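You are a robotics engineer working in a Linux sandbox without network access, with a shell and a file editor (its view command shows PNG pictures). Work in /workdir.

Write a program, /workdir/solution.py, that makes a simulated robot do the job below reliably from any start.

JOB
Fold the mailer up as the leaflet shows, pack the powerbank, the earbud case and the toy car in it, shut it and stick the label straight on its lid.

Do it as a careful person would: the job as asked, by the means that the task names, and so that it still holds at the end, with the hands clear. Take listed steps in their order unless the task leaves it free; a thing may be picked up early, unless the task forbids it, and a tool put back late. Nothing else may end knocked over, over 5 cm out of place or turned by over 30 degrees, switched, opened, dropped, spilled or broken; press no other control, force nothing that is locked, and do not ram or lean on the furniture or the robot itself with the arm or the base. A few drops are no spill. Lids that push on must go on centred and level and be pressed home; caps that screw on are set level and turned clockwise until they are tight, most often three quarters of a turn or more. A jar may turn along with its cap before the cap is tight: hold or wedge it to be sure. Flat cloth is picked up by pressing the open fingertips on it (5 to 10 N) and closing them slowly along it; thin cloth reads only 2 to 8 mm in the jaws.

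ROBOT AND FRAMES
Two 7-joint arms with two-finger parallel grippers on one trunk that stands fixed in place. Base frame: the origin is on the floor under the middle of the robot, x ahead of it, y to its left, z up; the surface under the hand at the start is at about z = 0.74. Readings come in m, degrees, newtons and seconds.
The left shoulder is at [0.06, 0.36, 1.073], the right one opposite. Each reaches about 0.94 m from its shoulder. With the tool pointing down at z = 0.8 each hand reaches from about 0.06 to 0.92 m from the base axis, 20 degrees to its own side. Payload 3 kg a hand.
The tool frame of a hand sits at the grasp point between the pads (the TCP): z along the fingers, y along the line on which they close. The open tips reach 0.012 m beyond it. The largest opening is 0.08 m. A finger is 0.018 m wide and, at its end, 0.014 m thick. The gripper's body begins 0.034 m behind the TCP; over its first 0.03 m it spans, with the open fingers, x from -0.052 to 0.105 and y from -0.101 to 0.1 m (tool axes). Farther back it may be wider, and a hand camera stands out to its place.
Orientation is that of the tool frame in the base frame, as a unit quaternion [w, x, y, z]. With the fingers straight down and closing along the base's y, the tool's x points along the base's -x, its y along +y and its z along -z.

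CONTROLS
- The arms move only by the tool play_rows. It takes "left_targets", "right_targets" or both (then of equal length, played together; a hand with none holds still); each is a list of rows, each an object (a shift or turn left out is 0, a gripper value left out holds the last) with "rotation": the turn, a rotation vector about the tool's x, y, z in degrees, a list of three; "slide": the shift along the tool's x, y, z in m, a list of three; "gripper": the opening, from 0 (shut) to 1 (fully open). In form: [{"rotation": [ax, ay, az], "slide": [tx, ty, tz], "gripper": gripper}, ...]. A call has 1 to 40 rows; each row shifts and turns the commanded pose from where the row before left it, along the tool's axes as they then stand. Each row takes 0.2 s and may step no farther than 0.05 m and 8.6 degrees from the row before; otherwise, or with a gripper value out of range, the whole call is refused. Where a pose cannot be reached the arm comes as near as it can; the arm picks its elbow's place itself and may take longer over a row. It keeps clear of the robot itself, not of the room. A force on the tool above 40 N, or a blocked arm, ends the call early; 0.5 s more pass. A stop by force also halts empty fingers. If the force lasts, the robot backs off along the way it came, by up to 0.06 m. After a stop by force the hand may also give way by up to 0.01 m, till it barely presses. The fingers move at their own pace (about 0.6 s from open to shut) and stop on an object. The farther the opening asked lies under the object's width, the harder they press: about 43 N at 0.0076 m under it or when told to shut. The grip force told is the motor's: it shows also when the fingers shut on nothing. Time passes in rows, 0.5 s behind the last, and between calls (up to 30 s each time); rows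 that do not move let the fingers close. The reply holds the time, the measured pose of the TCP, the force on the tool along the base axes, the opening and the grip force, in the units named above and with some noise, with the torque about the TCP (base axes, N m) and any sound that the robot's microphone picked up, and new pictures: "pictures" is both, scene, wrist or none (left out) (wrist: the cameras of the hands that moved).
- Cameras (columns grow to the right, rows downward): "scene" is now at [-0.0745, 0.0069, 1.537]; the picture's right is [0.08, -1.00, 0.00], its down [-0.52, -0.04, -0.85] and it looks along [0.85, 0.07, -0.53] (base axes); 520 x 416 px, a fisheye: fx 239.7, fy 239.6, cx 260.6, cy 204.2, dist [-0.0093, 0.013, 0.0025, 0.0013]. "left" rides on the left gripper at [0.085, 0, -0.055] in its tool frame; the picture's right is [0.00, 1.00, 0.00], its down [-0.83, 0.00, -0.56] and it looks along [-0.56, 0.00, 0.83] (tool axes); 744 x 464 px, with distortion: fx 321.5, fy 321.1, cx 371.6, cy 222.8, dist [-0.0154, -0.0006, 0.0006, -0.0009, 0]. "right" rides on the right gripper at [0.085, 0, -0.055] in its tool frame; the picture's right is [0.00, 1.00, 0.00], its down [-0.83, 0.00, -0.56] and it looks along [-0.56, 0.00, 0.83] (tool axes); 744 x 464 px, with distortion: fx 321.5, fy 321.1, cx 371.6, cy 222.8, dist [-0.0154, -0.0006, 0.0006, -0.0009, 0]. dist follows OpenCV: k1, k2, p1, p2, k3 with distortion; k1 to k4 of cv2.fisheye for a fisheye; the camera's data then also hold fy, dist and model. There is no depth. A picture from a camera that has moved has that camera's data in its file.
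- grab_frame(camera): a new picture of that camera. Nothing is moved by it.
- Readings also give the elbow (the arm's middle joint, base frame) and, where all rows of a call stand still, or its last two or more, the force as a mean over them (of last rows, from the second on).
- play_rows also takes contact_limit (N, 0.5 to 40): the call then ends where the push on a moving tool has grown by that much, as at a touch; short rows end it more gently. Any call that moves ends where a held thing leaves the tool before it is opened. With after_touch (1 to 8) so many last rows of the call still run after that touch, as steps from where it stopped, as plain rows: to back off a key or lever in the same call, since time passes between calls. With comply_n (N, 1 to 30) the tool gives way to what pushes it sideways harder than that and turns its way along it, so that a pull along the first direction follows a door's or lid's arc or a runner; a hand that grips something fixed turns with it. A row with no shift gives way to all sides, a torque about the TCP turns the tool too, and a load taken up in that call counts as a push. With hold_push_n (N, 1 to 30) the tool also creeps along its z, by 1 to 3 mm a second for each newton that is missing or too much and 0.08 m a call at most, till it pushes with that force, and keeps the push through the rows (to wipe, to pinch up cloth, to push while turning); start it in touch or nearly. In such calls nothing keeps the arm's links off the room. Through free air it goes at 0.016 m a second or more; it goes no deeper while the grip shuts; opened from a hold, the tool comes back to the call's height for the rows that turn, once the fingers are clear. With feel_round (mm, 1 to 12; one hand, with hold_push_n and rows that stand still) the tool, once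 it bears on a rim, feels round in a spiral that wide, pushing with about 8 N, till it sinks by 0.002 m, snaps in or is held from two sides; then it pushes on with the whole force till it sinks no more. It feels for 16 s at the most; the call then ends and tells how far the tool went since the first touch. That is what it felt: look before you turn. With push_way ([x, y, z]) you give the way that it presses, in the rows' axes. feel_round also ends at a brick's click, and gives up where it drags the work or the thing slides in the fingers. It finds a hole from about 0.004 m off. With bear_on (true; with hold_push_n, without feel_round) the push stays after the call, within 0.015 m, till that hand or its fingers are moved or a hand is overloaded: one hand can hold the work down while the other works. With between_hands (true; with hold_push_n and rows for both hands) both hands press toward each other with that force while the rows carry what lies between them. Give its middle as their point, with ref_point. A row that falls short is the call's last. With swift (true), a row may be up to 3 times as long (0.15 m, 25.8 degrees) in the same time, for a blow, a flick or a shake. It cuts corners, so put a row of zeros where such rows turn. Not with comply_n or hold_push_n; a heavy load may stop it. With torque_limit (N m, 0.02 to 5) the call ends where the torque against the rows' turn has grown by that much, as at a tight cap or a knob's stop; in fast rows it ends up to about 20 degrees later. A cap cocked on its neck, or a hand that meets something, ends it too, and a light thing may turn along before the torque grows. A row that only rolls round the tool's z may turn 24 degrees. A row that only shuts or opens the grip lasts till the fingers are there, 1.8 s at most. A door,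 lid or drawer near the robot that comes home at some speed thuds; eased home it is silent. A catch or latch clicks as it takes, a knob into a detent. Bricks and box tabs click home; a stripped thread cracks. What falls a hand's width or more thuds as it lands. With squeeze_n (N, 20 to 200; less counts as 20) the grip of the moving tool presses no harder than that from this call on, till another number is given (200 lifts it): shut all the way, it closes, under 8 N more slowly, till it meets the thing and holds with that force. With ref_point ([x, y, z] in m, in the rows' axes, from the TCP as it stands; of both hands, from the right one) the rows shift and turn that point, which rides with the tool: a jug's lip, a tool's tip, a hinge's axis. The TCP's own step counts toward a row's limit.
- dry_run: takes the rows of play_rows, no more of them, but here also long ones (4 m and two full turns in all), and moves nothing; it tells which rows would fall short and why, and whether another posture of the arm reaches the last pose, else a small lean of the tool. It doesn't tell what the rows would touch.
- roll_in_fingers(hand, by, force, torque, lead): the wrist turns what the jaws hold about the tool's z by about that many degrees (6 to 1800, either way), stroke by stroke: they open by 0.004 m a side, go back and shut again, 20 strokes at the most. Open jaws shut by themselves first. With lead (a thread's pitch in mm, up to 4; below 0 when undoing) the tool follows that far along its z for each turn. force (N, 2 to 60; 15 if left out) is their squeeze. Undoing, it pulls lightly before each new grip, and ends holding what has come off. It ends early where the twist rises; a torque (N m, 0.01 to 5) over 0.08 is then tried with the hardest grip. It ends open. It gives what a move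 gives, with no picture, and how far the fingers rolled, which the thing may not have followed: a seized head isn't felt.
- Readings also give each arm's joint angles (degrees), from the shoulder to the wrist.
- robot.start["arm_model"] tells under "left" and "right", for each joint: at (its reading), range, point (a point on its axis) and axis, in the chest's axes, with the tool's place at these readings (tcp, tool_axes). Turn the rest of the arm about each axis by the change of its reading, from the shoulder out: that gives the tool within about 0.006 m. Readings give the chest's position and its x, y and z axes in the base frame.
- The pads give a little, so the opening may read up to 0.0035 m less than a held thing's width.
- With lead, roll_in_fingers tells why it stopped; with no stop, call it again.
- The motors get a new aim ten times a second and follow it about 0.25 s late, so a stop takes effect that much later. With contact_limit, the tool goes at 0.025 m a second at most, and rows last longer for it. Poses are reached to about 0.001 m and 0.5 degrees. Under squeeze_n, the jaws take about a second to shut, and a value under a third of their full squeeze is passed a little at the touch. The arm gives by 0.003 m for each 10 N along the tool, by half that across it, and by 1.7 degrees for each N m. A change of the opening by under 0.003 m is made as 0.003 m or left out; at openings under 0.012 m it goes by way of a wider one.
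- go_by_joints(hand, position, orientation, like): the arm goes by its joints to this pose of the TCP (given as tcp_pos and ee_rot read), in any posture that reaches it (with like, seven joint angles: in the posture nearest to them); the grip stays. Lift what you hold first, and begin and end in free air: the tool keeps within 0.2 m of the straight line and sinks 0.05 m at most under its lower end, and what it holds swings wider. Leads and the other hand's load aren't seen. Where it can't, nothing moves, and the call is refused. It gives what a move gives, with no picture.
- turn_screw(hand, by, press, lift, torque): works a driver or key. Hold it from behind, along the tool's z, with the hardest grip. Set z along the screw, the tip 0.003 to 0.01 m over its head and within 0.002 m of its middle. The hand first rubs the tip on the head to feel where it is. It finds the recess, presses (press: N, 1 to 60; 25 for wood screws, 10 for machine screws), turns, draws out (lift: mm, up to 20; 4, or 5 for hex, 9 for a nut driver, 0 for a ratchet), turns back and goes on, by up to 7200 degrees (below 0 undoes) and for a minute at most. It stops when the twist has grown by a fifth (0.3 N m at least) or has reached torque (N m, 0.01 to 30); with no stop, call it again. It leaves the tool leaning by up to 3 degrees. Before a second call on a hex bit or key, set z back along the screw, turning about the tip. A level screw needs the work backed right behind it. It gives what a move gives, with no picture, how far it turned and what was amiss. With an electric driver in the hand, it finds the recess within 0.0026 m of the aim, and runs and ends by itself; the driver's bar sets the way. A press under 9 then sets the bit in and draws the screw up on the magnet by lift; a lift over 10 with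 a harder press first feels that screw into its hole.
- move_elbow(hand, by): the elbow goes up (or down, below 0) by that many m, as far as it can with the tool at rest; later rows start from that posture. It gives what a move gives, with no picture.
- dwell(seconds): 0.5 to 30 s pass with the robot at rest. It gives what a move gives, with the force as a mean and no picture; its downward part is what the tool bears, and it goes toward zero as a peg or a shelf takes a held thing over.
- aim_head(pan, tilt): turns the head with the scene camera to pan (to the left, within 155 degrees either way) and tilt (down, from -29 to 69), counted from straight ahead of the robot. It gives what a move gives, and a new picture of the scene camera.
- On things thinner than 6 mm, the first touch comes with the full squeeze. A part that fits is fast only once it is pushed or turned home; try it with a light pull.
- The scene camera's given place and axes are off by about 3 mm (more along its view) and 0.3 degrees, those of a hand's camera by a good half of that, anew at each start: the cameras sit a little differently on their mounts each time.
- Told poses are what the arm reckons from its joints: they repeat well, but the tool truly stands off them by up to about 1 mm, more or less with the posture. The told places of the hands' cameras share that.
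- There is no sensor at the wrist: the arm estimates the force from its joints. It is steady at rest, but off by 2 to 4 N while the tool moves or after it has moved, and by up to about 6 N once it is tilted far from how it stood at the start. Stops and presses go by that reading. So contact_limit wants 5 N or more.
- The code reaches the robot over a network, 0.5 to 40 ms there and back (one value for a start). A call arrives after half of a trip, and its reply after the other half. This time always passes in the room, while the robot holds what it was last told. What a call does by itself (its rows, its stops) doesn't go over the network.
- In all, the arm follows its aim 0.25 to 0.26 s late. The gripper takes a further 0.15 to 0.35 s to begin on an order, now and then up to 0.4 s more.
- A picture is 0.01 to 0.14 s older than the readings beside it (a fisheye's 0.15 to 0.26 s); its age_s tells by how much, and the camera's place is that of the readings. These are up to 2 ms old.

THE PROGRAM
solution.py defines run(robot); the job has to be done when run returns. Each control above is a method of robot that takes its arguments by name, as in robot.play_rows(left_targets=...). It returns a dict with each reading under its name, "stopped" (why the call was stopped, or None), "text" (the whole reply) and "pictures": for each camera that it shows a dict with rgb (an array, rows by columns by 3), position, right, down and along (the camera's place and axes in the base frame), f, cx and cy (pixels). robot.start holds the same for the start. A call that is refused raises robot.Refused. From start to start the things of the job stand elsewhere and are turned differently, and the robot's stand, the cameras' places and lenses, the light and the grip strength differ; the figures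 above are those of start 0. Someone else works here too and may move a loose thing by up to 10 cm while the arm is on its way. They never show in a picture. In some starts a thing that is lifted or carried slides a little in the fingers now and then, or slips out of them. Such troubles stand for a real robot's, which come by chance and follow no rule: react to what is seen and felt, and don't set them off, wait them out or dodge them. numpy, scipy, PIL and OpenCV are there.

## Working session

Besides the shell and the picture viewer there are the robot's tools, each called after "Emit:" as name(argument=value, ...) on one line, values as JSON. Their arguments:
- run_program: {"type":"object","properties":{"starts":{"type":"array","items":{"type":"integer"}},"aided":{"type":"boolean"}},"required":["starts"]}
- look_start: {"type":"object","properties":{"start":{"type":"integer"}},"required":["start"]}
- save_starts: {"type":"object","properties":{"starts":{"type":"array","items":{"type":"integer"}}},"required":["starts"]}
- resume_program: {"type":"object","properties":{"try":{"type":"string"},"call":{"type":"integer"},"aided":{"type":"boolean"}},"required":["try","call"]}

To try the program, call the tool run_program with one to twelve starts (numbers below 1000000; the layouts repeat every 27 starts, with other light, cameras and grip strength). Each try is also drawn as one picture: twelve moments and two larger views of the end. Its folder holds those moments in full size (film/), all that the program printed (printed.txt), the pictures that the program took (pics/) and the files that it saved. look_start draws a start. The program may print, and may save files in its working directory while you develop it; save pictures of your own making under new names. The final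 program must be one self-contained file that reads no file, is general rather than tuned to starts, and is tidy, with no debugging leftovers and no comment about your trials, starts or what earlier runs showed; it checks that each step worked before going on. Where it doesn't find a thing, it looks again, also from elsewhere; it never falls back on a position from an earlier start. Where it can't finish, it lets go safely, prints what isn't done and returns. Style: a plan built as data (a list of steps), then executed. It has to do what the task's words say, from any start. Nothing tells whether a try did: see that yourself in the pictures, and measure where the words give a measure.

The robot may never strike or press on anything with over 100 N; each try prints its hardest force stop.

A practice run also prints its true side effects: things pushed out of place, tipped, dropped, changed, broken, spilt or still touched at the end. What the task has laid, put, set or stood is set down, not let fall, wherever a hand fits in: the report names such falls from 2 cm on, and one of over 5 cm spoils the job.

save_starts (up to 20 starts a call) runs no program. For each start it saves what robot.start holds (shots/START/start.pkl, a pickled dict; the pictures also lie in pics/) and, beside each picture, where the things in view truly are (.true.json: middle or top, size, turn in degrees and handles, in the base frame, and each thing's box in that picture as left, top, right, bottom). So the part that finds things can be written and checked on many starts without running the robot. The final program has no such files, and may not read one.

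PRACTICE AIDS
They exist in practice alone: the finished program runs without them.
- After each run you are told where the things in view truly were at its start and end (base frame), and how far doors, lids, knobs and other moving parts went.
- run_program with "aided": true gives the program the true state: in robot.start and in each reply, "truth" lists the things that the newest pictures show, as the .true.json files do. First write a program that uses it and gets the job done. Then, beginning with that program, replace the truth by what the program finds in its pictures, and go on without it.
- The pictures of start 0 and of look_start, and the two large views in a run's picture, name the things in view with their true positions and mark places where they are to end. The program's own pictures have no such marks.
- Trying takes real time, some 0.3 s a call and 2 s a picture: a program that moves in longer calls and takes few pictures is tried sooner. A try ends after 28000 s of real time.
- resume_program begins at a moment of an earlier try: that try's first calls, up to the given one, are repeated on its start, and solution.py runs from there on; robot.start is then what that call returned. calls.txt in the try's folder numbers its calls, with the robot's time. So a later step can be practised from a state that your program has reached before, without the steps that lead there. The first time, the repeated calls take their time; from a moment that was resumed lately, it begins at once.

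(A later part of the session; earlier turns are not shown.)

Emit:
run_program(starts=[3004,3006,3019,2997,2999,3001,3002,3005,3008,3011,3015,3020])

```text
start 3004: the program ran to its end; ended at 969 s after 472 calls; force stops 0; side effects: none; picture: runs/079_start3004/film.png
truly, at the start (base frame, m): mailer middle [0.67, -0.081, 0.741], turned 112.0 degrees; powerbank middle [0.511, 0.078, 0.75], turned -90.0 degrees; mailer inside top [0.666, -0.083, 0.743], turned 112.0 degrees; earbud case middle [0.702, 0.206, 0.751], turned 154.0 degrees; toy car middle [0.67, 0.305, 0.752], turned -178.0 degrees; label middle [0.68, -0.468, 0.815], turned -95.0 degrees; mailer right inner wall middle [0.593, 0.108, 0.741], turned to 0.0 degrees (shut 90.0, open 0.0); mailer right wall top middle [0.606, 0.076, 0.741], turned to 0.0 degrees (shut 90.0, open 0.0); mailer right outer wall middle [0.619, 0.044, 0.741], turned to -0.0 degrees (shut 90.0, open 0.0); mailer right front ear middle [0.705, 0.069, 0.741], turned to -0.0 degrees (shut 90.0, open 0.0); mailer left lid wing middle [0.547, -0.256, 0.741], turned to 0.0 degrees (shut 90.0, open 0.0); mailer right back ear middle [0.54, 0.002, 0.741], turned to 0.0 degrees (shut 90.0, open 0.0); mailer left back ear middle [0.635, -0.232, 0.741], turned to 0.0 degrees (shut 90.0, open 0.0); mailer lid middle [0.504, -0.149, 0.741], turned to -0.0 degrees (shut 90.0, open 0.0); mailer back wall middle [0.586, -0.115, 0.741], turned to -0.0 degrees (shut 90.0, open 0.0); mailer tuck flap middle [0.425, -0.181, 0.741], turned to -0.0 degrees (shut 90.0, open 0.0)
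truly, at the end (base frame, m): label middle [0.529, 0.017, 0.804], turned -89.0 degrees; mailer left wall top middle [0.525, 0.118, 0.805], turned to 81.0 degrees (shut 90.0, open 0.0); mailer right wall top middle [0.529, -0.082, 0.805], turned to 81.1 degrees (shut 90.0, open 0.0); mailer left outer wall middle [0.525, 0.121, 0.773], turned to 89.6 degrees (shut 90.0, open 0.0); mailer left lid wing middle [0.526, 0.11, 0.779], turned to 89.1 degrees (shut 90.0, open 0.0); mailer right outer wall middle [0.53, -0.086, 0.773], turned to 89.6 degrees (shut 90.0, open 0.0); mailer left inner wall middle [0.525, 0.114, 0.775], turned to 98.3 degrees (shut 90.0, open 0.0); mailer right lid wing middle [0.53, -0.075, 0.779], turned to 89.1 degrees (shut 90.0, open 0.0); mailer right inner wall middle [0.529, -0.079, 0.775], turned to 98.2 degrees (shut 90.0, open 0.0); mailer lid middle [0.528, 0.018, 0.802], turned to 91.5 degrees (shut 90.0, open 0.0); mailer front wall middle [0.468, 0.016, 0.773], turned to 89.4 degrees (shut 90.0, open 0.0); mailer tuck flap middle [0.471, 0.017, 0.772], turned to 88.1 degrees (shut 90.0, open 0.0); mailer back wall middle [0.586, 0.019, 0.773], turned to 90.8 degrees (shut 90.0, open 0.0); label feeder middle [0.72, -0.471, 0.777], turned -95.0 degrees
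truly, parts that move: mailer right inner wall turns from 90 (shut) to 0 (open) degrees: 0 at the start, 0 to 110.5 on the way, 98.2 at the end; mailer right wall top turns from 90 (shut) to 0 (open) degrees: 0 at the start, -0.2 to 92.7 on the way, 81.1 at the end; mailer right outer wall turns from 90 (shut) to 0 (open) degrees: -0 at the start, -0 to 90.6 on the way, 89.6 at the end; mailer right front ear turns from 90 (shut) to 0 (open) degrees: -0 at the start, -3 to 172 on the way, 89.5 at the end; mailer left lid wing turns from 90 (shut) to 0 (open) degrees: 0 at the start, 0 to 99.5 on the way, 89.1 at the end; mailer right back ear turns from 90 (shut) to 0 (open) degrees: 0 at the start, -3.6 to 170.8 on the way, 89.5 at the end; mailer left back ear turns from 90 (shut) to 0 (open) degrees: 0 at the start, -1.2 to 172 on the way, 89.5 at the end; mailer lid turns from 90 (shut) to 0 (open) degrees: -0 at the start, -0.6 to 91.5 on the way, 91.5 at the end

start 3006: the program ran to its end; ended at 894 s after 442 calls; force stops 0; side effects: none; picture: runs/079_start3006/film.png
truly, at the start (base frame, m): mailer middle [0.609, 0.038, 0.741], turned 22.0 degrees; powerbank middle [0.587, 0.467, 0.75], turned 35.0 degrees; mailer inside top [0.607, 0.042, 0.743], turned 22.0 degrees; earbud case middle [0.777, 0.246, 0.751], turned 129.0 degrees; toy car middle [0.695, 0.341, 0.752], turned 115.0 degrees; label middle [0.793, -0.343, 0.815], turned -72.0 degrees; mailer tuck flap middle [0.511, 0.285, 0.741], turned to -0.0 degrees (shut 90.0, open 0.0); mailer lid middle [0.543, 0.205, 0.741], turned to -0.0 degrees (shut 90.0, open 0.0); mailer left lid wing middle [0.435, 0.163, 0.741], turned to 0.0 degrees (shut 90.0, open 0.0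); mailer left front ear middle [0.524, -0.091, 0.741], turned to -0.0 degrees (shut 90.0, open 0.0); mailer front wall middle [0.642, -0.046, 0.741], turned to 0.0 degrees (shut 90.0, open 0.0); mailer right lid wing middle [0.65, 0.248, 0.741], turned to 0.0 degrees (shut 90.0, open 0.0); mailer back wall middle [0.575, 0.123, 0.741], turned to -0.0 degrees (shut 90.0, open 0.0); mailer left back ear middle [0.458, 0.075, 0.741], turned to 0.0 degrees (shut 90.0, open 0.0); mailer left outer wall middle [0.483, -0.011, 0.741], turned to -0.0 degrees (shut 90.0, open 0.0); label feeder middle [0.832, -0.331, 0.777], turned -72.0 degrees
truly, at the end (base frame, m): label middle [0.523, 0.02, 0.804], turned -90.0 degrees; mailer right wall top middle [0.522, -0.08, 0.805], turned to 80.3 degrees (shut 90.0, open 0.0); mailer left wall top middle [0.52, 0.12, 0.805], turned to 84.1 degrees (shut 90.0, open 0.0); mailer right outer wall middle [0.522, -0.083, 0.773], turned to 89.6 degrees (shut 90.0, open 0.0); mailer left outer wall middle [0.519, 0.124, 0.773], turned to 89.6 degrees (shut 90.0, open 0.0); mailer right inner wall middle [0.522, -0.076, 0.775], turned to 98.9 degrees (shut 90.0, open 0.0); mailer left lid wing middle [0.521, 0.113, 0.779], turned to 89.0 degrees (shut 90.0, open 0.0); mailer left inner wall middle [0.52, 0.117, 0.774], turned to 95.3 degrees (shut 90.0, open 0.0); mailer lid middle [0.521, 0.02, 0.802], turned to 91.5 degrees (shut 90.0, open 0.0); mailer front wall middle [0.461, 0.02, 0.773], turned to 89.4 degrees (shut 90.0, open 0.0); mailer tuck flap middle [0.465, 0.02, 0.772], turned to 88.1 degrees (shut 90.0, open 0.0); mailer back wall middle [0.579, 0.021, 0.773], turned to 90.8 degrees (shut 90.0, open 0.0); label feeder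 middle [0.832, -0.331, 0.777], turned -72.0 degrees
truly, parts that move: mailer tuck flap turns from 90 (shut) to 0 (open) degrees: -0 at the start, -0 to 110.2 on the way, 88.1 at the end; mailer lid turns from 90 (shut) to 0 (open) degrees: -0 at the start, -0.6 to 91.5 on the way, 91.5 at the end; mailer left lid wing turns from 90 (shut) to 0 (open) degrees: 0 at the start, 0 to 99 on the way, 89 at the end; mailer left front ear turns from 90 (shut) to 0 (open) degrees: -0 at the start, -2.9 to 172 on the way, 89.5 at the end; mailer front wall turns from 90 (shut) to 0 (open) degrees: 0 at the start, -1.1 to 137.8 on the way, 89.4 at the end; mailer right lid wing turns from 90 (shut) to 0 (open) degrees: 0 at the start, 0 to 103 on the way, 89.1 at the end; mailer back wall turns from 90 (shut) to 0 (open) degrees: -0 at the start, -0 to 91.2 on the way, 90.8 at the end; mailer left back ear turns from 90 (shut) to 0 (open) degrees: 0 at the start, -1.2 to 171.8 on the way, 89.5 at the end

start 3019: the program ran to its end; ended at 929 s after 454 calls; force stops 0; side effects: none; picture: runs/079_start3019/film.png
truly, at the start (base frame, m): mailer middle [0.574, -0.141, 0.741], turned -164.0 degrees; powerbank middle [0.397, 0.311, 0.75], turned -108.0 degrees; mailer inside top [0.575, -0.145, 0.743], turned -164.0 degrees; earbud case middle [0.495, 0.086, 0.751], turned 82.0 degrees; toy car middle [0.715, 0.08, 0.752], turned -25.0 degrees; label middle [0.428, -0.459, 0.815], turned -127.0 degrees; mailer right back ear middle [0.476, -0.261, 0.741], turned to 0.0 degrees (shut 90.0, open 0.0); mailer right outer wall middle [0.444, -0.177, 0.741], turned to -0.0 degrees (shut 90.0, open 0.0); mailer right wall top middle [0.411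, -0.187, 0.741], turned to 0.0 degrees (shut 90.0, open 0.0); mailer right inner wall middle [0.378, -0.196, 0.741], turned to 0.0 degrees (shut 90.0, open 0.0); mailer right lid wing middle [0.511, -0.346, 0.741], turned to 0.0 degrees (shut 90.0, open 0.0); mailer back wall middle [0.598, -0.229, 0.741], turned to -0.0 degrees (shut 90.0, open 0.0); mailer right front ear middle [0.429, -0.089, 0.741], turned to -0.0 degrees (shut 90.0, open 0.0); mailer lid middle [0.622, -0.314, 0.741], turned to -0.0 degrees (shut 90.0, open 0.0); label feeder middle [0.46, -0.483, 0.777], turned -127.0 degrees; mailer left front ear middle [0.672, -0.022, 0.741], turned to -0.0 degrees (shut 90.0, open 0.0)
truly, at the end (base frame, m): label middle [0.536, 0.02, 0.804], turned -89.0 degrees; mailer left wall top middle [0.533, 0.119, 0.805], turned to 83.0 degrees (shut 90.0, open 0.0); mailer right wall top middle [0.538, -0.081, 0.805], turned to 80.9 degrees (shut 90.0, open 0.0); mailer left outer wall middle [0.533, 0.123, 0.773], turned to 89.6 degrees (shut 90.0, open 0.0); mailer left lid wing middle [0.534, 0.112, 0.779], turned to 89.0 degrees (shut 90.0, open 0.0); mailer right outer wall middle [0.538, -0.084, 0.773], turned to 89.6 degrees (shut 90.0, open 0.0); mailer left inner wall middle [0.533, 0.116, 0.774], turned to 96.3 degrees (shut 90.0, open 0.0); mailer right lid wing middle [0.538, -0.073, 0.779], turned to 89.1 degrees (shut 90.0, open 0.0); mailer right inner wall middle [0.538, -0.077, 0.775], turned to 98.4 degrees (shut 90.0, open 0.0); mailer lid middle [0.536, 0.019, 0.802], turned to 91.5 degrees (shut 90.0, open 0.0); mailer front wall middle [0.476, 0.018, 0.773], turned to 89.4 degrees (shut 90.0, open 0.0); mailer tuck flap middle [0.479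, 0.018, 0.772], turned to 88.1 degrees (shut 90.0, open 0.0); mailer back wall middle [0.594, 0.021, 0.773], turned to 90.8 degrees (shut 90.0, open 0.0); label feeder middle [0.46, -0.483, 0.777], turned -127.0 degrees
truly, parts that move: mailer right back ear turns from 90 (shut) to 0 (open) degrees: 0 at the start, -3.8 to 171.3 on the way, 89.5 at the end; mailer right outer wall turns from 90 (shut) to 0 (open) degrees: -0 at the start, -0 to 90.5 on the way, 89.6 at the end; mailer right wall top turns from 90 (shut) to 0 (open) degrees: 0 at the start, -0.2 to 94.7 on the way, 80.9 at the end; mailer right inner wall turns from 90 (shut) to 0 (open) degrees: 0 at the start, 0 to 110.5 on the way, 98.4 at the end; mailer right lid wing turns from 90 (shut) to 0 (open) degrees: 0 at the start, 0 to 99.9 on the way, 89.1 at the end; mailer back wall turns from 90 (shut) to 0 (open) degrees: -0 at the start, -0 to 91.2 on the way, 90.8 at the end; mailer right front ear turns from 90 (shut) to 0 (open) degrees: -0 at the start, -2.8 to 172 on the way, 89.5 at the end; mailer lid turns from 90 (shut) to 0 (open) degrees: -0 at the start, -0.5 to 91.5 on the way, 91.5 at the end

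start 2997: the program ran to its end; ended at 912 s after 457 calls; force stops 0; side effects: none; picture: runs/079_start2997/film.png
truly, at the start (base frame, m): mailer middle [0.527, 0.054, 0.741], turned -97.0 degrees; powerbank middle [0.527, 0.433, 0.75], turned -22.0 degrees; mailer inside top [0.531, 0.054, 0.743], turned -97.0 degrees; earbud case middle [0.737, 0.474, 0.751], turned -149.0 degrees; toy car middle [0.771, 0.349, 0.752], turned 1.0 degrees; label middle [0.581, -0.261, 0.815], turned -106.0 degrees; mailer left inner wall middle [0.551, 0.257, 0.741], turned to 0.0 degrees (shut 90.0, open 0.0); mailer left wall top middle [0.547, 0.223, 0.741], turned to 0.0 degrees (shut 90.0, open 0.0); mailer right outer wall middle [0.511, -0.08, 0.741], turned to -0.0 degrees (shut 90.0, open 0.0); mailer right front ear middle [0.424, -0.061, 0.741], turned to -0.0 degrees (shut 90.0, open 0.0); mailer right wall top middle [0.507, -0.115, 0.741], turned to 0.0 degrees (shut 90.0, open 0.0); mailer right inner wall middle [0.503, -0.149, 0.741], turned to 0.0 degrees (shut 90.0, open 0.0); mailer left outer wall middle [0.543, 0.188, 0.741], turned to -0.0 degrees (shut 90.0, open 0.0); mailer right back ear middle [0.601, -0.082, 0.741], turned to 0.0 degrees (shut 90.0, open 0.0); mailer left front ear middle [0.453, 0.19, 0.741], turned to -0.0 degrees (shut 90.0, open 0.0); mailer front wall middle [0.437, 0.065, 0.741], turned to 0.0 degrees (shut 90.0, open 0.0)
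truly, at the end (base frame, m): label middle [0.534, 0.123, 0.804], turned -90.0 degrees; mailer left wall top middle [0.53, 0.226, 0.805], turned to 89.0 degrees (shut 90.0, open 0.0); mailer right wall top middle [0.533, 0.026, 0.805], turned to 82.9 degrees (shut 90.0, open 0.0); mailer left outer wall middle [0.53, 0.229, 0.773], turned to 89.6 degrees (shut 90.0, open 0.0); mailer right outer wall middle [0.533, 0.022, 0.773], turned to 89.6 degrees (shut 90.0, open 0.0); mailer left lid wing middle [0.531, 0.218, 0.779], turned to 89.0 degrees (shut 90.0, open 0.0); mailer left inner wall middle [0.53, 0.222, 0.774], turned to 90.4 degrees (shut 90.0, open 0.0); mailer right lid wing middle [0.534, 0.033, 0.779], turned to 89.0 degrees (shut 90.0, open 0.0); mailer right inner wall middle [0.533, 0.029, 0.774], turned to 96.4 degrees (shut 90.0, open 0.0); mailer lid middle [0.532, 0.126, 0.802], turned to 91.5 degrees (shut 90.0, open 0.0); label feeder middle [0.619, -0.272, 0.777], turned -106.0 degrees; mailer front wall middle [0.472, 0.125, 0.773], turned to 89.4 degrees (shut 90.0, open 0.0); mailer tuck flap middle [0.475, 0.125, 0.772], turned to 88.1 degrees (shut 90.0, open 0.0); mailer back wall middle [0.59, 0.127, 0.773], turned to 90.8 degrees (shut 90.0, open 0.0)
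truly, parts that move: mailer left inner wall turns from 90 (shut) to 0 (open) degrees: 0 at the start, 0 to 108.6 on the way, 90.4 at the end; mailer left wall top turns from 90 (shut) to 0 (open) degrees: 0 at the start, -0.2 to 98.3 on the way, 89 at the end; mailer right outer wall turns from 90 (shut) to 0 (open) degrees: -0 at the start, -0 to 90.5 on the way, 89.6 at the end; mailer right front ear turns from 90 (shut) to 0 (open) degrees: -0 at the start, -2.6 to 171.5 on the way, 89.5 at the end; mailer right wall top turns from 90 (shut) to 0 (open) degrees: 0 at the start, -0.2 to 93.3 on the way, 82.9 at the end; mailer right inner wall turns from 90 (shut) to 0 (open) degrees: 0 at the start, 0 to 110.1 on the way, 96.4 at the end; mailer left outer wall turns from 90 (shut) to 0 (open) degrees: -0 at the start, -0 to 90.4 on the way, 89.6 at the end; mailer right back ear turns from 90 (shut) to 0 (open) degrees: 0 at the start, -3.8 to 172 on the way, 89.5 at the end

start 2999: the program ran to its end; ended at 828 s after 404 calls; force stops 0; side effects: none; picture: runs/079_start2999/film.png
truly, at the start (base frame, m): mailer middle [0.576, -0.048, 0.741], turned -89.0 degrees; powerbank middle [0.841, 0.239, 0.75], turned 125.0 degrees; mailer inside top [0.58, -0.048, 0.743], turned -89.0 degrees; earbud case middle [0.83, 0.376, 0.751], turned -156.0 degrees; toy car middle [0.583, 0.296, 0.752], turned 51.0 degrees; label middle [0.713, -0.383, 0.815], turned -96.0 degrees; mailer right front ear middle [0.489, -0.176, 0.741], turned to -0.0 degrees (shut 90.0, open 0.0); mailer right outer wall middle [0.578, -0.183, 0.741], turned to -0.0 degrees (shut 90.0, open 0.0); mailer right wall top middle [0.578, -0.218, 0.741], turned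 to 0.0 degrees (shut 90.0, open 0.0); mailer right inner wall middle [0.579, -0.252, 0.741], turned to 0.0 degrees (shut 90.0, open 0.0); mailer front wall middle [0.485, -0.05, 0.741], turned to 0.0 degrees (shut 90.0, open 0.0); mailer right back ear middle [0.667, -0.173, 0.741], turned to 0.0 degrees (shut 90.0, open 0.0); mailer left inner wall middle [0.572, 0.156, 0.741], turned to 0.0 degrees (shut 90.0, open 0.0); mailer left wall top middle [0.573, 0.122, 0.741], turned to 0.0 degrees (shut 90.0, open 0.0); mailer back wall middle [0.666, -0.046, 0.741], turned to -0.0 degrees (shut 90.0, open 0.0); mailer left outer wall middle [0.573, 0.087, 0.741], turned to -0.0 degrees (shut 90.0, open 0.0)
truly, at the end (base frame, m): label middle [0.531, 0.016, 0.804], turned -90.0 degrees; mailer right wall top middle [0.53, -0.082, 0.805], turned to 82.1 degrees (shut 90.0, open 0.0); mailer left wall top middle [0.528, 0.118, 0.805], turned to 84.4 degrees (shut 90.0, open 0.0); mailer right outer wall middle [0.53, -0.085, 0.773], turned to 89.6 degrees (shut 90.0, open 0.0); mailer left outer wall middle [0.528, 0.122, 0.773], turned to 89.6 degrees (shut 90.0, open 0.0); mailer right lid wing middle [0.531, -0.074, 0.779], turned to 89.0 degrees (shut 90.0, open 0.0); mailer right inner wall middle [0.53, -0.078, 0.774], turned to 97.1 degrees (shut 90.0, open 0.0); mailer left lid wing middle [0.529, 0.111, 0.779], turned to 89.0 degrees (shut 90.0, open 0.0); mailer left inner wall middle [0.528, 0.115, 0.774], turned to 94.9 degrees (shut 90.0, open 0.0); mailer lid middle [0.53, 0.018, 0.802], turned to 91.5 degrees (shut 90.0, open 0.0); mailer front wall middle [0.47, 0.018, 0.773], turned to 89.4 degrees (shut 90.0, open 0.0); mailer tuck flap middle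 [0.473, 0.018, 0.772], turned to 88.1 degrees (shut 90.0, open 0.0); mailer back wall middle [0.587, 0.019, 0.773], turned to 90.8 degrees (shut 90.0, open 0.0); label feeder middle [0.753, -0.387, 0.777], turned -96.0 degrees
truly, parts that move: mailer right front ear turns from 90 (shut) to 0 (open) degrees: -0 at the start, -2.6 to 172 on the way, 89.5 at the end; mailer right outer wall turns from 90 (shut) to 0 (open) degrees: -0 at the start, -0 to 90.6 on the way, 89.6 at the end; mailer right wall top turns from 90 (shut) to 0 (open) degrees: 0 at the start, -0.2 to 92.2 on the way, 82.1 at the end; mailer right inner wall turns from 90 (shut) to 0 (open) degrees: 0 at the start, 0 to 109.5 on the way, 97.1 at the end; mailer front wall turns from 90 (shut) to 0 (open) degrees: 0 at the start, -1.2 to 137.3 on the way, 89.4 at the end; mailer right back ear turns from 90 (shut) to 0 (open) degrees: 0 at the start, -4 to 172 on the way, 89.5 at the end; mailer left inner wall turns from 90 (shut) to 0 (open) degrees: 0 at the start, 0 to 108.6 on the way, 94.9 at the end; mailer left wall top turns from 90 (shut) to 0 (open) degrees: 0 at the start, -0.2 to 98.4 on the way, 84.4 at the end

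start 3001: the program ran to its end; ended at 908 s after 451 calls; force stops 0; side effects: none; picture: runs/079_start3001/film.png
truly, at the start (base frame, m): mailer middle [0.497, -0.129, 0.741], turned -80.0 degrees; powerbank middle [0.629, 0.243, 0.75], turned 89.0 degrees; mailer inside top [0.501, -0.128, 0.743], turned -80.0 degrees; earbud case middle [0.396, 0.241, 0.751], turned -134.0 degrees; toy car middle [0.634, 0.126, 0.752], turned 126.0 degrees; label middle [0.669, -0.444, 0.815], turned -115.0 degrees; mailer right back ear middle [0.606, -0.238, 0.741], turned to 0.0 degrees (shut 90.0, open 0.0); mailer left inner wall middle [0.463, 0.073, 0.741], turned to 0.0 degrees (shut 90.0, open 0.0); mailer right wall top middle [0.525, -0.296, 0.741], turned to 0.0 degrees (shut 90.0, open 0.0); mailer right outer wall middle [0.519, -0.262, 0.741], turned to -0.0 degrees (shut 90.0, open 0.0); mailer right inner wall middle [0.531, -0.33, 0.741], turned to 0.0 degrees (shut 90.0, open 0.0); mailer right lid wing middle [0.694, -0.212, 0.741], turned to 0.0 degrees (shut 90.0, open 0.0); mailer left wall top middle [0.469, 0.039, 0.741], turned to 0.0 degrees (shut 90.0, open 0.0); mailer left back ear middle [0.564, 0.011, 0.741], turned to 0.0 degrees (shut 90.0, open 0.0); mailer left outer wall middle [0.474, 0.004, 0.741], turned to -0.0 degrees (shut 90.0, open 0.0); mailer back wall middle [0.586, -0.114, 0.741], turned to -0.0 degrees (shut 90.0, open 0.0)
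truly, at the end (base frame, m): label middle [0.523, 0.017, 0.804], turned -88.0 degrees; mailer right wall top middle [0.528, -0.082, 0.805], turned to 83.3 degrees (shut 90.0, open 0.0); mailer left wall top middle [0.519, 0.118, 0.805], turned to 87.8 degrees (shut 90.0, open 0.0); mailer right outer wall middle [0.528, -0.085, 0.773], turned to 89.6 degrees (shut 90.0, open 0.0); mailer left outer wall middle [0.519, 0.122, 0.773], turned to 89.6 degrees (shut 90.0, open 0.0); mailer right lid wing middle [0.528, -0.074, 0.779], turned to 89.0 degrees (shut 90.0, open 0.0); mailer right inner wall middle [0.528, -0.078, 0.774], turned to 96.0 degrees (shut 90.0, open 0.0); mailer left lid wing middle [0.52, 0.111, 0.779], turned to 89.0 degrees (shut 90.0, open 0.0); mailer left inner wall middle [0.519, 0.114, 0.774], turned to 91.6 degrees (shut 90.0, open 0.0); mailer lid middle [0.524, 0.018, 0.802], turned to 91.5 degrees (shut 90.0, open 0.0); mailer front wall middle [0.464, 0.016, 0.773], turned to 89.4 degrees (shut 90.0, open 0.0); mailer tuck flap middle [0.467, 0.016, 0.772], turned to 88.1 degrees (shut 90.0, open 0.0); mailer back wall middle [0.582, 0.021, 0.773], turned to 90.8 degrees (shut 90.0, open 0.0); label feeder middle [0.705, -0.461, 0.777], turned -115.0 degrees
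truly, parts that move: mailer right back ear turns from 90 (shut) to 0 (open) degrees: 0 at the start, -3.8 to 172 on the way, 89.5 at the end; mailer left inner wall turns from 90 (shut) to 0 (open) degrees: 0 at the start, 0 to 104.1 on the way, 91.6 at the end; mailer right wall top turns from 90 (shut) to 0 (open) degrees: 0 at the start, -0.2 to 92 on the way, 83.3 at the end; mailer right outer wall turns from 90 (shut) to 0 (open) degrees: -0 at the start, -0 to 90.6 on the way, 89.6 at the end; mailer right inner wall turns from 90 (shut) to 0 (open) degrees: 0 at the start, 0 to 109.8 on the way, 96 at the end; mailer right lid wing turns from 90 (shut) to 0 (open) degrees: 0 at the start, 0 to 97.7 on the way, 89 at the end; mailer left wall top turns from 90 (shut) to 0 (open) degrees: 0 at the start, -0.2 to 98.1 on the way, 87.8 at the end; mailer left back ear turns from 90 (shut) to 0 (open) degrees: 0 at the start, -1.3 to 172 on the way, 89.5 at the end

start 3002: the program ran to its end; ended at 913 s after 451 calls; force stops 0; side effects: none; picture: runs/079_start3002/film.png
truly, at the start (base frame, m): mailer middle [0.626, -0.144, 0.741], turned 2.0 degrees; powerbank middle [0.525, 0.354, 0.75], turned -167.0 degrees; mailer inside top [0.626, -0.14, 0.743], turned 2.0 degrees; earbud case middle [0.466, 0.149, 0.751], turned 104.0 degrees; toy car middle [0.702, 0.3, 0.752], turned -39.0 degrees; label middle [0.717, -0.372, 0.815], turned -118.0 degrees; mailer left outer wall middle [0.491, -0.149, 0.741], turned to -0.0 degrees (shut 90.0, open 0.0); mailer tuck flap middle [0.616, 0.12, 0.741], turned to -0.0 degrees (shut 90.0, open 0.0); mailer left front ear middle [0.503, -0.238, 0.741], turned to -0.0 degrees (shut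 90.0, open 0.0); mailer front wall middle [0.629, -0.234, 0.741], turned to 0.0 degrees (shut 90.0, open 0.0); mailer left wall top middle [0.456, -0.151, 0.741], turned to 0.0 degrees (shut 90.0, open 0.0); mailer left back ear middle [0.496, -0.06, 0.741], turned to 0.0 degrees (shut 90.0, open 0.0); mailer back wall middle [0.622, -0.054, 0.741], turned to -0.0 degrees (shut 90.0, open 0.0); mailer left inner wall middle [0.422, -0.152, 0.741], turned to 0.0 degrees (shut 90.0, open 0.0); mailer right front ear middle [0.755, -0.228, 0.741], turned to -0.0 degrees (shut 90.0, open 0.0); mailer lid middle [0.619, 0.035, 0.741], turned to -0.0 degrees (shut 90.0, open 0.0)
truly, at the end (base frame, m): label middle [0.528, 0.017, 0.804], turned -89.0 degrees; mailer right wall top middle [0.53, -0.081, 0.805], turned to 80.7 degrees (shut 90.0, open 0.0); mailer left wall top middle [0.525, 0.119, 0.805], turned to 85.8 degrees (shut 90.0, open 0.0); mailer right outer wall middle [0.53, -0.085, 0.773], turned to 89.6 degrees (shut 90.0, open 0.0); mailer left outer wall middle [0.524, 0.122, 0.773], turned to 89.6 degrees (shut 90.0, open 0.0); mailer right inner wall middle [0.53, -0.078, 0.775], turned to 98.6 degrees (shut 90.0, open 0.0); mailer left lid wing middle [0.526, 0.111, 0.779], turned to 89.0 degrees (shut 90.0, open 0.0); mailer left inner wall middle [0.525, 0.115, 0.774], turned to 93.5 degrees (shut 90.0, open 0.0); mailer lid middle [0.528, 0.019, 0.802], turned to 91.5 degrees (shut 90.0, open 0.0); mailer front wall middle [0.468, 0.017, 0.773], turned to 89.4 degrees (shut 90.0, open 0.0); mailer tuck flap middle [0.471, 0.017, 0.772], turned to 88.1 degrees (shut 90.0, open 0.0); mailer back wall middle [0.586, 0.02, 0.773], turned to 90.8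 degrees (shut 90.0, open 0.0); label feeder middle [0.753, -0.39, 0.777], turned -118.0 degrees
truly, parts that move: mailer left outer wall turns from 90 (shut) to 0 (open) degrees: -0 at the start, -0 to 90.4 on the way, 89.6 at the end; mailer tuck flap turns from 90 (shut) to 0 (open) degrees: -0 at the start, -0 to 111.8 on the way, 88.1 at the end; mailer left front ear turns from 90 (shut) to 0 (open) degrees: -0 at the start, -3.5 to 172 on the way, 89.5 at the end; mailer front wall turns from 90 (shut) to 0 (open) degrees: 0 at the start, -0.9 to 138.5 on the way, 89.4 at the end; mailer left wall top turns from 90 (shut) to 0 (open) degrees: 0 at the start, -0.2 to 98.1 on the way, 85.8 at the end; mailer left back ear turns from 90 (shut) to 0 (open) degrees: 0 at the start, -1.2 to 172 on the way, 89.5 at the end; mailer back wall turns from 90 (shut) to 0 (open) degrees: -0 at the start, -0 to 91.2 on the way, 90.8 at the end; mailer left inner wall turns from 90 (shut) to 0 (open) degrees: 0 at the start, 0 to 109.6 on the way, 93.5 at the end

start 3005: the program ran to its end; ended at 910 s after 451 calls; force stops 0; side effects: none; picture: runs/079_start3005/film.png
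truly, at the start (base frame, m): mailer middle [0.499, -0.023, 0.741], turned 45.0 degrees; powerbank middle [0.471, 0.338, 0.75], turned -29.0 degrees; mailer inside top [0.496, -0.02, 0.743], turned 45.0 degrees; earbud case middle [0.431, 0.415, 0.751], turned -174.0 degrees; toy car middle [0.652, 0.292, 0.752], turned -107.0 degrees; label middle [0.56, -0.4, 0.815], turned -96.0 degrees; mailer left outer wall middle [0.403, -0.118, 0.741], turned to -0.0 degrees (shut 90.0, open 0.0); mailer left back ear middle [0.347, -0.048, 0.741], turned to 0.0 degrees (shut 90.0, open 0.0); mailer right lid wing middle [0.455, 0.186, 0.741], turned to 0.0 degrees (shut 90.0, open 0.0); mailer left wall top middle [0.378, -0.142, 0.741], turned to 0.0 degrees (shut 90.0, open 0.0); mailer back wall middle [0.436, 0.042, 0.741], turned to -0.0 degrees (shut 90.0, open 0.0); mailer left inner wall middle [0.354, -0.166, 0.741], turned to 0.0 degrees (shut 90.0, open 0.0); mailer left front ear middle [0.472, -0.175, 0.741], turned to -0.0 degrees (shut 90.0, open 0.0); mailer left lid wing middle [0.291, 0.024, 0.741], turned to 0.0 degrees (shut 90.0, open 0.0); mailer right back ear middle [0.527, 0.129, 0.741], turned to 0.0 degrees (shut 90.0, open 0.0); mailer front wall middle [0.563, -0.087, 0.741], turned to 0.0 degrees (shut 90.0, open 0.0)
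truly, at the end (base frame, m): label middle [0.528, 0.016, 0.804], turned -89.0 degrees; mailer left wall top middle [0.525, 0.118, 0.805], turned to 83.9 degrees (shut 90.0, open 0.0); mailer right wall top middle [0.53, -0.082, 0.805], turned to 81.7 degrees (shut 90.0, open 0.0); mailer left outer wall middle [0.525, 0.122, 0.773], turned to 89.6 degrees (shut 90.0, open 0.0); mailer left lid wing middle [0.526, 0.11, 0.779], turned to 89.0 degrees (shut 90.0, open 0.0); mailer right outer wall middle [0.53, -0.085, 0.773], turned to 89.6 degrees (shut 90.0, open 0.0); mailer left inner wall middle [0.525, 0.114, 0.774], turned to 95.4 degrees (shut 90.0, open 0.0); mailer right lid wing middle [0.53, -0.074, 0.779], turned to 89.1 degrees (shut 90.0, open 0.0); mailer right inner wall middle [0.53, -0.078, 0.774], turned to 97.6 degrees (shut 90.0, open 0.0); mailer lid middle [0.528, 0.018, 0.802], turned to 91.5 degrees (shut 90.0, open 0.0); mailer front wall middle [0.468, 0.017, 0.773], turned to 89.4 degrees (shut 90.0, open 0.0); mailer tuck flap middle [0.471, 0.017, 0.772], turned to 88.1 degrees (shut 90.0, open 0.0); label feeder middle [0.6, -0.404, 0.777], turned -96.0 degrees; mailer back wall middle [0.586, 0.019, 0.773], turned to 90.8 degrees (shut 90.0, open 0.0)
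truly, parts that move: mailer left outer wall turns from 90 (shut) to 0 (open) degrees: -0 at the start, -0 to 90.4 on the way, 89.6 at the end; mailer left back ear turns from 90 (shut) to 0 (open) degrees: 0 at the start, -1.3 to 171.7 on the way, 89.5 at the end; mailer right lid wing turns from 90 (shut) to 0 (open) degrees: 0 at the start, 0 to 102.9 on the way, 89.1 at the end; mailer left wall top turns from 90 (shut) to 0 (open) degrees: 0 at the start, -0.2 to 98.1 on the way, 83.9 at the end; mailer back wall turns from 90 (shut) to 0 (open) degrees: -0 at the start, -0 to 91.2 on the way, 90.8 at the end; mailer left inner wall turns from 90 (shut) to 0 (open) degrees: 0 at the start, 0 to 107.8 on the way, 95.4 at the end; mailer left front ear turns from 90 (shut) to 0 (open) degrees: -0 at the start, -3.2 to 172 on the way, 89.5 at the end; mailer left lid wing turns from 90 (shut) to 0 (open) degrees: 0 at the start, -0.4 to 102.5 on the way, 89 at the end

start 3008: the program ran to its end; ended at 889 s after 442 calls; force stops 0; side effects: none; picture: runs/079_start3008/film.png
truly, at the start (base frame, m): mailer middle [0.513, -0.135, 0.741], turned -108.0 degrees; powerbank middle [0.64, 0.17, 0.75], turned -104.0 degrees; mailer inside top [0.517, -0.137, 0.743], turned -108.0 degrees; earbud case middle [0.723, 0.086, 0.751], turned 174.0 degrees; toy car middle [0.48, 0.304, 0.752], turned -92.0 degrees; label middle [0.711, -0.378, 0.815], turned -97.0 degrees; mailer right back ear middle [0.558, -0.283, 0.741], turned to 0.0 degrees (shut 90.0, open 0.0); mailer right wall top middle [0.46, -0.297, 0.741], turned to 0.0 degrees (shut 90.0, open 0.0); mailer right inner wall middle [0.449, -0.329, 0.741], turned to 0.0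 degrees (shut 90.0, open 0.0); mailer right outer wall middle [0.471, -0.263, 0.741], turned to -0.0 degrees (shut 90.0, open 0.0); mailer right lid wing middle [0.648, -0.301, 0.741], turned to 0.0 degrees (shut 90.0, open 0.0); mailer back wall middle [0.599, -0.164, 0.741], turned to -0.0 degrees (shut 90.0, open 0.0); mailer right front ear middle [0.389, -0.227, 0.741], turned to -0.0 degrees (shut 90.0, open 0.0); mailer left inner wall middle [0.577, 0.059, 0.741], turned to 0.0 degrees (shut 90.0, open 0.0); label feeder middle [0.751, -0.383, 0.777], turned -97.0 degrees; mailer left wall top middle [0.566, 0.026, 0.741], turned to 0.0 degrees (shut 90.0, open 0.0)
truly, at the end (base frame, m): label middle [0.53, 0.019, 0.804], turned -90.0 degrees; mailer left wall top middle [0.528, 0.121, 0.805], turned to 84.2 degrees (shut 90.0, open 0.0); mailer right wall top middle [0.53, -0.08, 0.805], turned to 79.8 degrees (shut 90.0, open 0.0); mailer left outer wall middle [0.528, 0.124, 0.773], turned to 89.6 degrees (shut 90.0, open 0.0); mailer right outer wall middle [0.53, -0.083, 0.773], turned to 89.6 degrees (shut 90.0, open 0.0); mailer left lid wing middle [0.529, 0.113, 0.779], turned to 89.0 degrees (shut 90.0, open 0.0); mailer right lid wing middle [0.531, -0.072, 0.779], turned to 89.1 degrees (shut 90.0, open 0.0); mailer left inner wall middle [0.528, 0.117, 0.774], turned to 95.2 degrees (shut 90.0, open 0.0); mailer right inner wall middle [0.53, -0.076, 0.775], turned to 99.5 degrees (shut 90.0, open 0.0); mailer lid middle [0.53, 0.02, 0.802], turned to 91.5 degrees (shut 90.0, open 0.0); mailer front wall middle [0.47, 0.02, 0.773], turned to 89.3 degrees (shut 90.0, open 0.0); mailer tuck flap middle [0.473, 0.02, 0.772], turned to 88.1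 degrees (shut 90.0, open 0.0); mailer back wall middle [0.588, 0.021, 0.773], turned to 90.8 degrees (shut 90.0, open 0.0); label feeder middle [0.751, -0.383, 0.777], turned -97.0 degrees
truly, parts that move: mailer right back ear turns from 90 (shut) to 0 (open) degrees: 0 at the start, -4.1 to 171.3 on the way, 89.5 at the end; mailer right wall top turns from 90 (shut) to 0 (open) degrees: 0 at the start, -0.2 to 90.1 on the way, 79.8 at the end; mailer right inner wall turns from 90 (shut) to 0 (open) degrees: 0 at the start, 0 to 111.2 on the way, 99.5 at the end; mailer right outer wall turns from 90 (shut) to 0 (open) degrees: -0 at the start, -0 to 90.8 on the way, 89.6 at the end; mailer right lid wing turns from 90 (shut) to 0 (open) degrees: 0 at the start, 0 to 101.4 on the way, 89.1 at the end; mailer back wall turns from 90 (shut) to 0 (open) degrees: -0 at the start, -0 to 91.2 on the way, 90.8 at the end; mailer right front ear turns from 90 (shut) to 0 (open) degrees: -0 at the start, -3.7 to 172 on the way, 89.5 at the end; mailer left inner wall turns from 90 (shut) to 0 (open) degrees: 0 at the start, 0 to 108.1 on the way, 95.2 at the end

start 3011: the program ran to its end; ended at 888 s after 442 calls; force stops 0; side effects: none; picture: runs/079_start3011/film.png
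truly, at the start (base frame, m): mailer middle [0.555, -0.126, 0.741], turned -93.0 degrees; powerbank middle [0.656, 0.181, 0.75], turned 166.0 degrees; mailer inside top [0.559, -0.126, 0.743], turned -93.0 degrees; earbud case middle [0.546, 0.195, 0.751], turned -164.0 degrees; toy car middle [0.781, 0.211, 0.752], turned -21.0 degrees; label middle [0.721, -0.424, 0.815], turned -85.0 degrees; mailer right outer wall middle [0.547, -0.261, 0.741], turned to -0.0 degrees (shut 90.0, open 0.0); mailer right back ear middle [0.636, -0.257, 0.741], turned to 0.0 degrees (shut 90.0, open 0.0); mailer right wall top middle [0.545, -0.296, 0.741], turned to 0.0 degrees (shut 90.0, open 0.0); mailer back wall middle [0.645, -0.131, 0.741], turned to -0.0 degrees (shut 90.0, open 0.0); mailer right inner wall middle [0.543, -0.33, 0.741], turned to 0.0 degrees (shut 90.0, open 0.0); mailer right front ear middle [0.458, -0.247, 0.741], turned to -0.0 degrees (shut 90.0, open 0.0); mailer right lid wing middle [0.728, -0.252, 0.741], turned to 0.0 degrees (shut 90.0, open 0.0); mailer front wall middle [0.465, -0.121, 0.741], turned to 0.0 degrees (shut 90.0, open 0.0); mailer lid middle [0.734, -0.137, 0.741], turned to -0.0 degrees (shut 90.0, open 0.0); mailer left inner wall middle [0.567, 0.078, 0.741], turned to 0.0 degrees (shut 90.0, open 0.0)
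truly, at the end (base frame, m): label middle [0.526, 0.014, 0.804], turned -89.0 degrees; mailer left wall top middle [0.522, 0.115, 0.805], turned to 87.9 degrees (shut 90.0, open 0.0); mailer right wall top middle [0.528, -0.085, 0.805], turned to 83.3 degrees (shut 90.0, open 0.0); mailer left outer wall middle [0.522, 0.119, 0.773], turned to 89.6 degrees (shut 90.0, open 0.0); mailer left lid wing middle [0.523, 0.108, 0.779], turned to 89.0 degrees (shut 90.0, open 0.0); mailer right outer wall middle [0.528, -0.088, 0.773], turned to 89.6 degrees (shut 90.0, open 0.0); mailer left inner wall middle [0.522, 0.112, 0.774], turned to 91.5 degrees (shut 90.0, open 0.0); mailer right lid wing middle [0.529, -0.077, 0.779], turned to 89.0 degrees (shut 90.0, open 0.0); mailer right inner wall middle [0.528, -0.081, 0.774], turned to 96.0 degrees (shut 90.0, open 0.0); mailer lid middle [0.526, 0.015, 0.802], turned to 91.5 degrees (shut 90.0, open 0.0); mailer front wall middle [0.466, 0.013, 0.773], turned to 89.4 degrees (shut 90.0, open 0.0); mailer tuck flap middle [0.469, 0.014, 0.772], turned to 88.1 degrees (shut 90.0, open 0.0); mailer back wall middle [0.583, 0.017, 0.773], turned to 90.8 degrees (shut 90.0, open 0.0); label feeder middle [0.761, -0.42, 0.777], turned -85.0 degrees
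truly, parts that move: mailer right outer wall turns from 90 (shut) to 0 (open) degrees: -0 at the start, -0 to 90.8 on the way, 89.6 at the end; mailer right back ear turns from 90 (shut) to 0 (open) degrees: 0 at the start, -3.5 to 171.7 on the way, 89.5 at the end; mailer right wall top turns from 90 (shut) to 0 (open) degrees: 0 at the start, -0.2 to 92.2 on the way, 83.3 at the end; mailer back wall turns from 90 (shut) to 0 (open) degrees: -0 at the start, -0 to 91.2 on the way, 90.8 at the end; mailer right inner wall turns from 90 (shut) to 0 (open) degrees: 0 at the start, 0 to 106 on the way, 96 at the end; mailer right front ear turns from 90 (shut) to 0 (open) degrees: -0 at the start, -3.7 to 172 on the way, 89.5 at the end; mailer right lid wing turns from 90 (shut) to 0 (open) degrees: 0 at the start, 0 to 102.4 on the way, 89 at the end; mailer front wall turns from 90 (shut) to 0 (open) degrees: 0 at the start, -0.2 to 138.6 on the way, 89.4 at the end

start 3015: the program ran to its end; ended at 971 s after 481 calls; force stops 0; side effects: none; picture: runs/079_start3015/film.png
truly, at the start (base frame, m): mailer middle [0.597, -0.03, 0.741], turned 87.0 degrees; powerbank middle [0.745, 0.251, 0.75], turned -137.0 degrees; mailer inside top [0.593, -0.03, 0.743], turned 87.0 degrees; earbud case middle [0.457, 0.289, 0.751], turned 106.0 degrees; toy car middle [0.499, 0.191, 0.752], turned 60.0 degrees; label middle [0.731, -0.358, 0.815], turned -96.0 degrees; mailer right inner wall middle [0.609, 0.174, 0.741], turned to 0.0 degrees (shut 90.0, open 0.0); mailer left inner wall middle [0.585, -0.234, 0.741], turned to 0.0 degrees (shut 90.0, open 0.0); mailer left wall top middle [0.587, -0.2, 0.741], turned to 0.0 degrees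 (shut 90.0, open 0.0); mailer right wall top middle [0.607, 0.14, 0.741], turned to 0.0 degrees (shut 90.0, open 0.0); mailer left outer wall middle [0.589, -0.165, 0.741], turned to -0.0 degrees (shut 90.0, open 0.0); mailer right back ear middle [0.515, 0.101, 0.741], turned to 0.0 degrees (shut 90.0, open 0.0); mailer right outer wall middle [0.605, 0.105, 0.741], turned to -0.0 degrees (shut 90.0, open 0.0); mailer left back ear middle [0.501, -0.151, 0.741], turned to 0.0 degrees (shut 90.0, open 0.0); mailer left front ear middle [0.679, -0.161, 0.741], turned to -0.0 degrees (shut 90.0, open 0.0); mailer right lid wing middle [0.424, 0.096, 0.741], turned to 0.0 degrees (shut 90.0, open 0.0)
truly, at the end (base frame, m): label middle [0.53, 0.014, 0.804], turned -91.0 degrees; mailer left wall top middle [0.528, 0.117, 0.805], turned to 87.8 degrees (shut 90.0, open 0.0); mailer right wall top middle [0.531, -0.083, 0.805], turned to 79.9 degrees (shut 90.0, open 0.0); mailer left outer wall middle [0.527, 0.12, 0.773], turned to 89.6 degrees (shut 90.0, open 0.0); mailer left lid wing middle [0.529, 0.109, 0.779], turned to 89.0 degrees (shut 90.0, open 0.0); mailer left inner wall middle [0.528, 0.113, 0.774], turned to 91.6 degrees (shut 90.0, open 0.0); mailer right outer wall middle [0.532, -0.087, 0.773], turned to 89.6 degrees (shut 90.0, open 0.0); mailer right inner wall middle [0.531, -0.08, 0.775], turned to 99.4 degrees (shut 90.0, open 0.0); mailer lid middle [0.53, 0.017, 0.802], turned to 91.5 degrees (shut 90.0, open 0.0); mailer front wall middle [0.47, 0.016, 0.773], turned to 89.4 degrees (shut 90.0, open 0.0); mailer tuck flap middle [0.473, 0.016, 0.772], turned to 88.1 degrees (shut 90.0, open 0.0); mailer back wall middle [0.588, 0.018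, 0.773], turned to 90.8 degrees (shut 90.0, open 0.0); label feeder middle [0.771, -0.362, 0.777], turned -96.0 degrees
truly, parts that move: mailer right inner wall turns from 90 (shut) to 0 (open) degrees: 0 at the start, 0 to 111.1 on the way, 99.4 at the end; mailer left inner wall turns from 90 (shut) to 0 (open) degrees: 0 at the start, 0 to 109.7 on the way, 91.6 at the end; mailer left wall top turns from 90 (shut) to 0 (open) degrees: 0 at the start, -0.2 to 98.2 on the way, 87.8 at the end; mailer right wall top turns from 90 (shut) to 0 (open) degrees: 0 at the start, -0.2 to 88.4 on the way, 79.9 at the end; mailer left outer wall turns from 90 (shut) to 0 (open) degrees: -0 at the start, -0 to 90.4 on the way, 89.6 at the end; mailer right back ear turns from 90 (shut) to 0 (open) degrees: 0 at the start, -3.9 to 172 on the way, 89.5 at the end; mailer right outer wall turns from 90 (shut) to 0 (open) degrees: -0 at the start, -0.6 to 91.2 on the way, 89.6 at the end; mailer left back ear turns from 90 (shut) to 0 (open) degrees: 0 at the start, -1.3 to 172 on the way, 89.5 at the end

start 3020: the program ran to its end; ended at 873 s after 431 calls; force stops 0; side effects: none; picture: runs/079_start3020/film.png
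truly, at the start (base frame, m): mailer middle [0.577, -0.032, 0.741], turned -118.0 degrees; powerbank middle [0.597, 0.397, 0.75], turned -155.0 degrees; mailer inside top [0.58, -0.034, 0.743], turned -118.0 degrees; earbud case middle [0.462, 0.164, 0.751], turned 172.0 degrees; toy car middle [0.62, 0.248, 0.752], turned 64.0 degrees; label middle [0.735, -0.345, 0.815], turned -68.0 degrees; mailer right back ear middle [0.598, -0.185, 0.741], turned to 0.0 degrees (shut 90.0, open 0.0); mailer right lid wing middle [0.683, -0.217, 0.741], turned to 0.0 degrees (shut 90.0, open 0.0); mailer right outer wall middle [0.514, -0.151, 0.741], turned to -0.0 degrees (shut 90.0, open 0.0); mailer back wall middle [0.657, -0.074, 0.741], turned to -0.0 degrees (shut 90.0, open 0.0); mailer right wall top middle [0.498, -0.182, 0.741], turned to 0.0 degrees (shut 90.0, open 0.0); mailer left front ear middle [0.556, 0.121, 0.741], turned to -0.0 degrees (shut 90.0, open 0.0); mailer right inner wall middle [0.483, -0.213, 0.741], turned to 0.0 degrees (shut 90.0, open 0.0); mailer lid middle [0.736, -0.115, 0.741], turned to -0.0 degrees (shut 90.0, open 0.0); label feeder middle [0.772, -0.331, 0.777], turned -68.0 degrees; mailer left inner wall middle [0.671, 0.149, 0.741], turned to 0.0 degrees (shut 90.0, open 0.0)
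truly, at the end (base frame, m): label middle [0.525, 0.019, 0.804], turned -88.0 degrees; mailer left wall top middle [0.521, 0.121, 0.805], turned to 82.5 degrees (shut 90.0, open 0.0); mailer right wall top middle [0.528, -0.079, 0.805], turned to 80.7 degrees (shut 90.0, open 0.0); mailer left outer wall middle [0.521, 0.125, 0.773], turned to 89.6 degrees (shut 90.0, open 0.0); mailer right outer wall middle [0.528, -0.082, 0.773], turned to 89.6 degrees (shut 90.0, open 0.0); mailer left lid wing middle [0.522, 0.114, 0.779], turned to 89.0 degrees (shut 90.0, open 0.0); mailer right lid wing middle [0.529, -0.071, 0.779], turned to 89.1 degrees (shut 90.0, open 0.0); mailer left inner wall middle [0.521, 0.118, 0.774], turned to 96.8 degrees (shut 90.0, open 0.0); mailer right inner wall middle [0.528, -0.075, 0.775], turned to 98.6 degrees (shut 90.0, open 0.0); mailer lid middle [0.525, 0.021, 0.802], turned to 91.5 degrees (shut 90.0, open 0.0); mailer front wall middle [0.465, 0.019, 0.773], turned to 89.4 degrees (shut 90.0, open 0.0); mailer tuck flap middle [0.468, 0.019, 0.772], turned to 88.1 degrees (shut 90.0, open 0.0); mailer back wall middle [0.583, 0.023, 0.773], turned to 90.8 degrees (shut 90.0, open 0.0); label feeder middle [0.772, -0.331, 0.777], turned -68.0 degrees
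truly, parts that move: mailer right back ear turns from 90 (shut) to 0 (open) degrees: 0 at the start, -3.7 to 171.2 on the way, 89.5 at the end; mailer right lid wing turns from 90 (shut) to 0 (open) degrees: 0 at the start, 0 to 100.6 on the way, 89.1 at the end; mailer right outer wall turns from 90 (shut) to 0 (open) degrees: -0 at the start, -0 to 90.6 on the way, 89.6 at the end; mailer back wall turns from 90 (shut) to 0 (open) degrees: -0 at the start, -0 to 91.2 on the way, 90.8 at the end; mailer right wall top turns from 90 (shut) to 0 (open) degrees: 0 at the start, -0.2 to 93 on the way, 80.7 at the end; mailer left front ear turns from 90 (shut) to 0 (open) degrees: -0 at the start, -2.8 to 172 on the way, 89.5 at the end; mailer right inner wall turns from 90 (shut) to 0 (open) degrees: 0 at the start, 0 to 110.4 on the way, 98.6 at the end; mailer lid turns from 90 (shut) to 0 (open) degrees: -0 at the start, -0.5 to 91.5 on the way, 91.5 at the end
```

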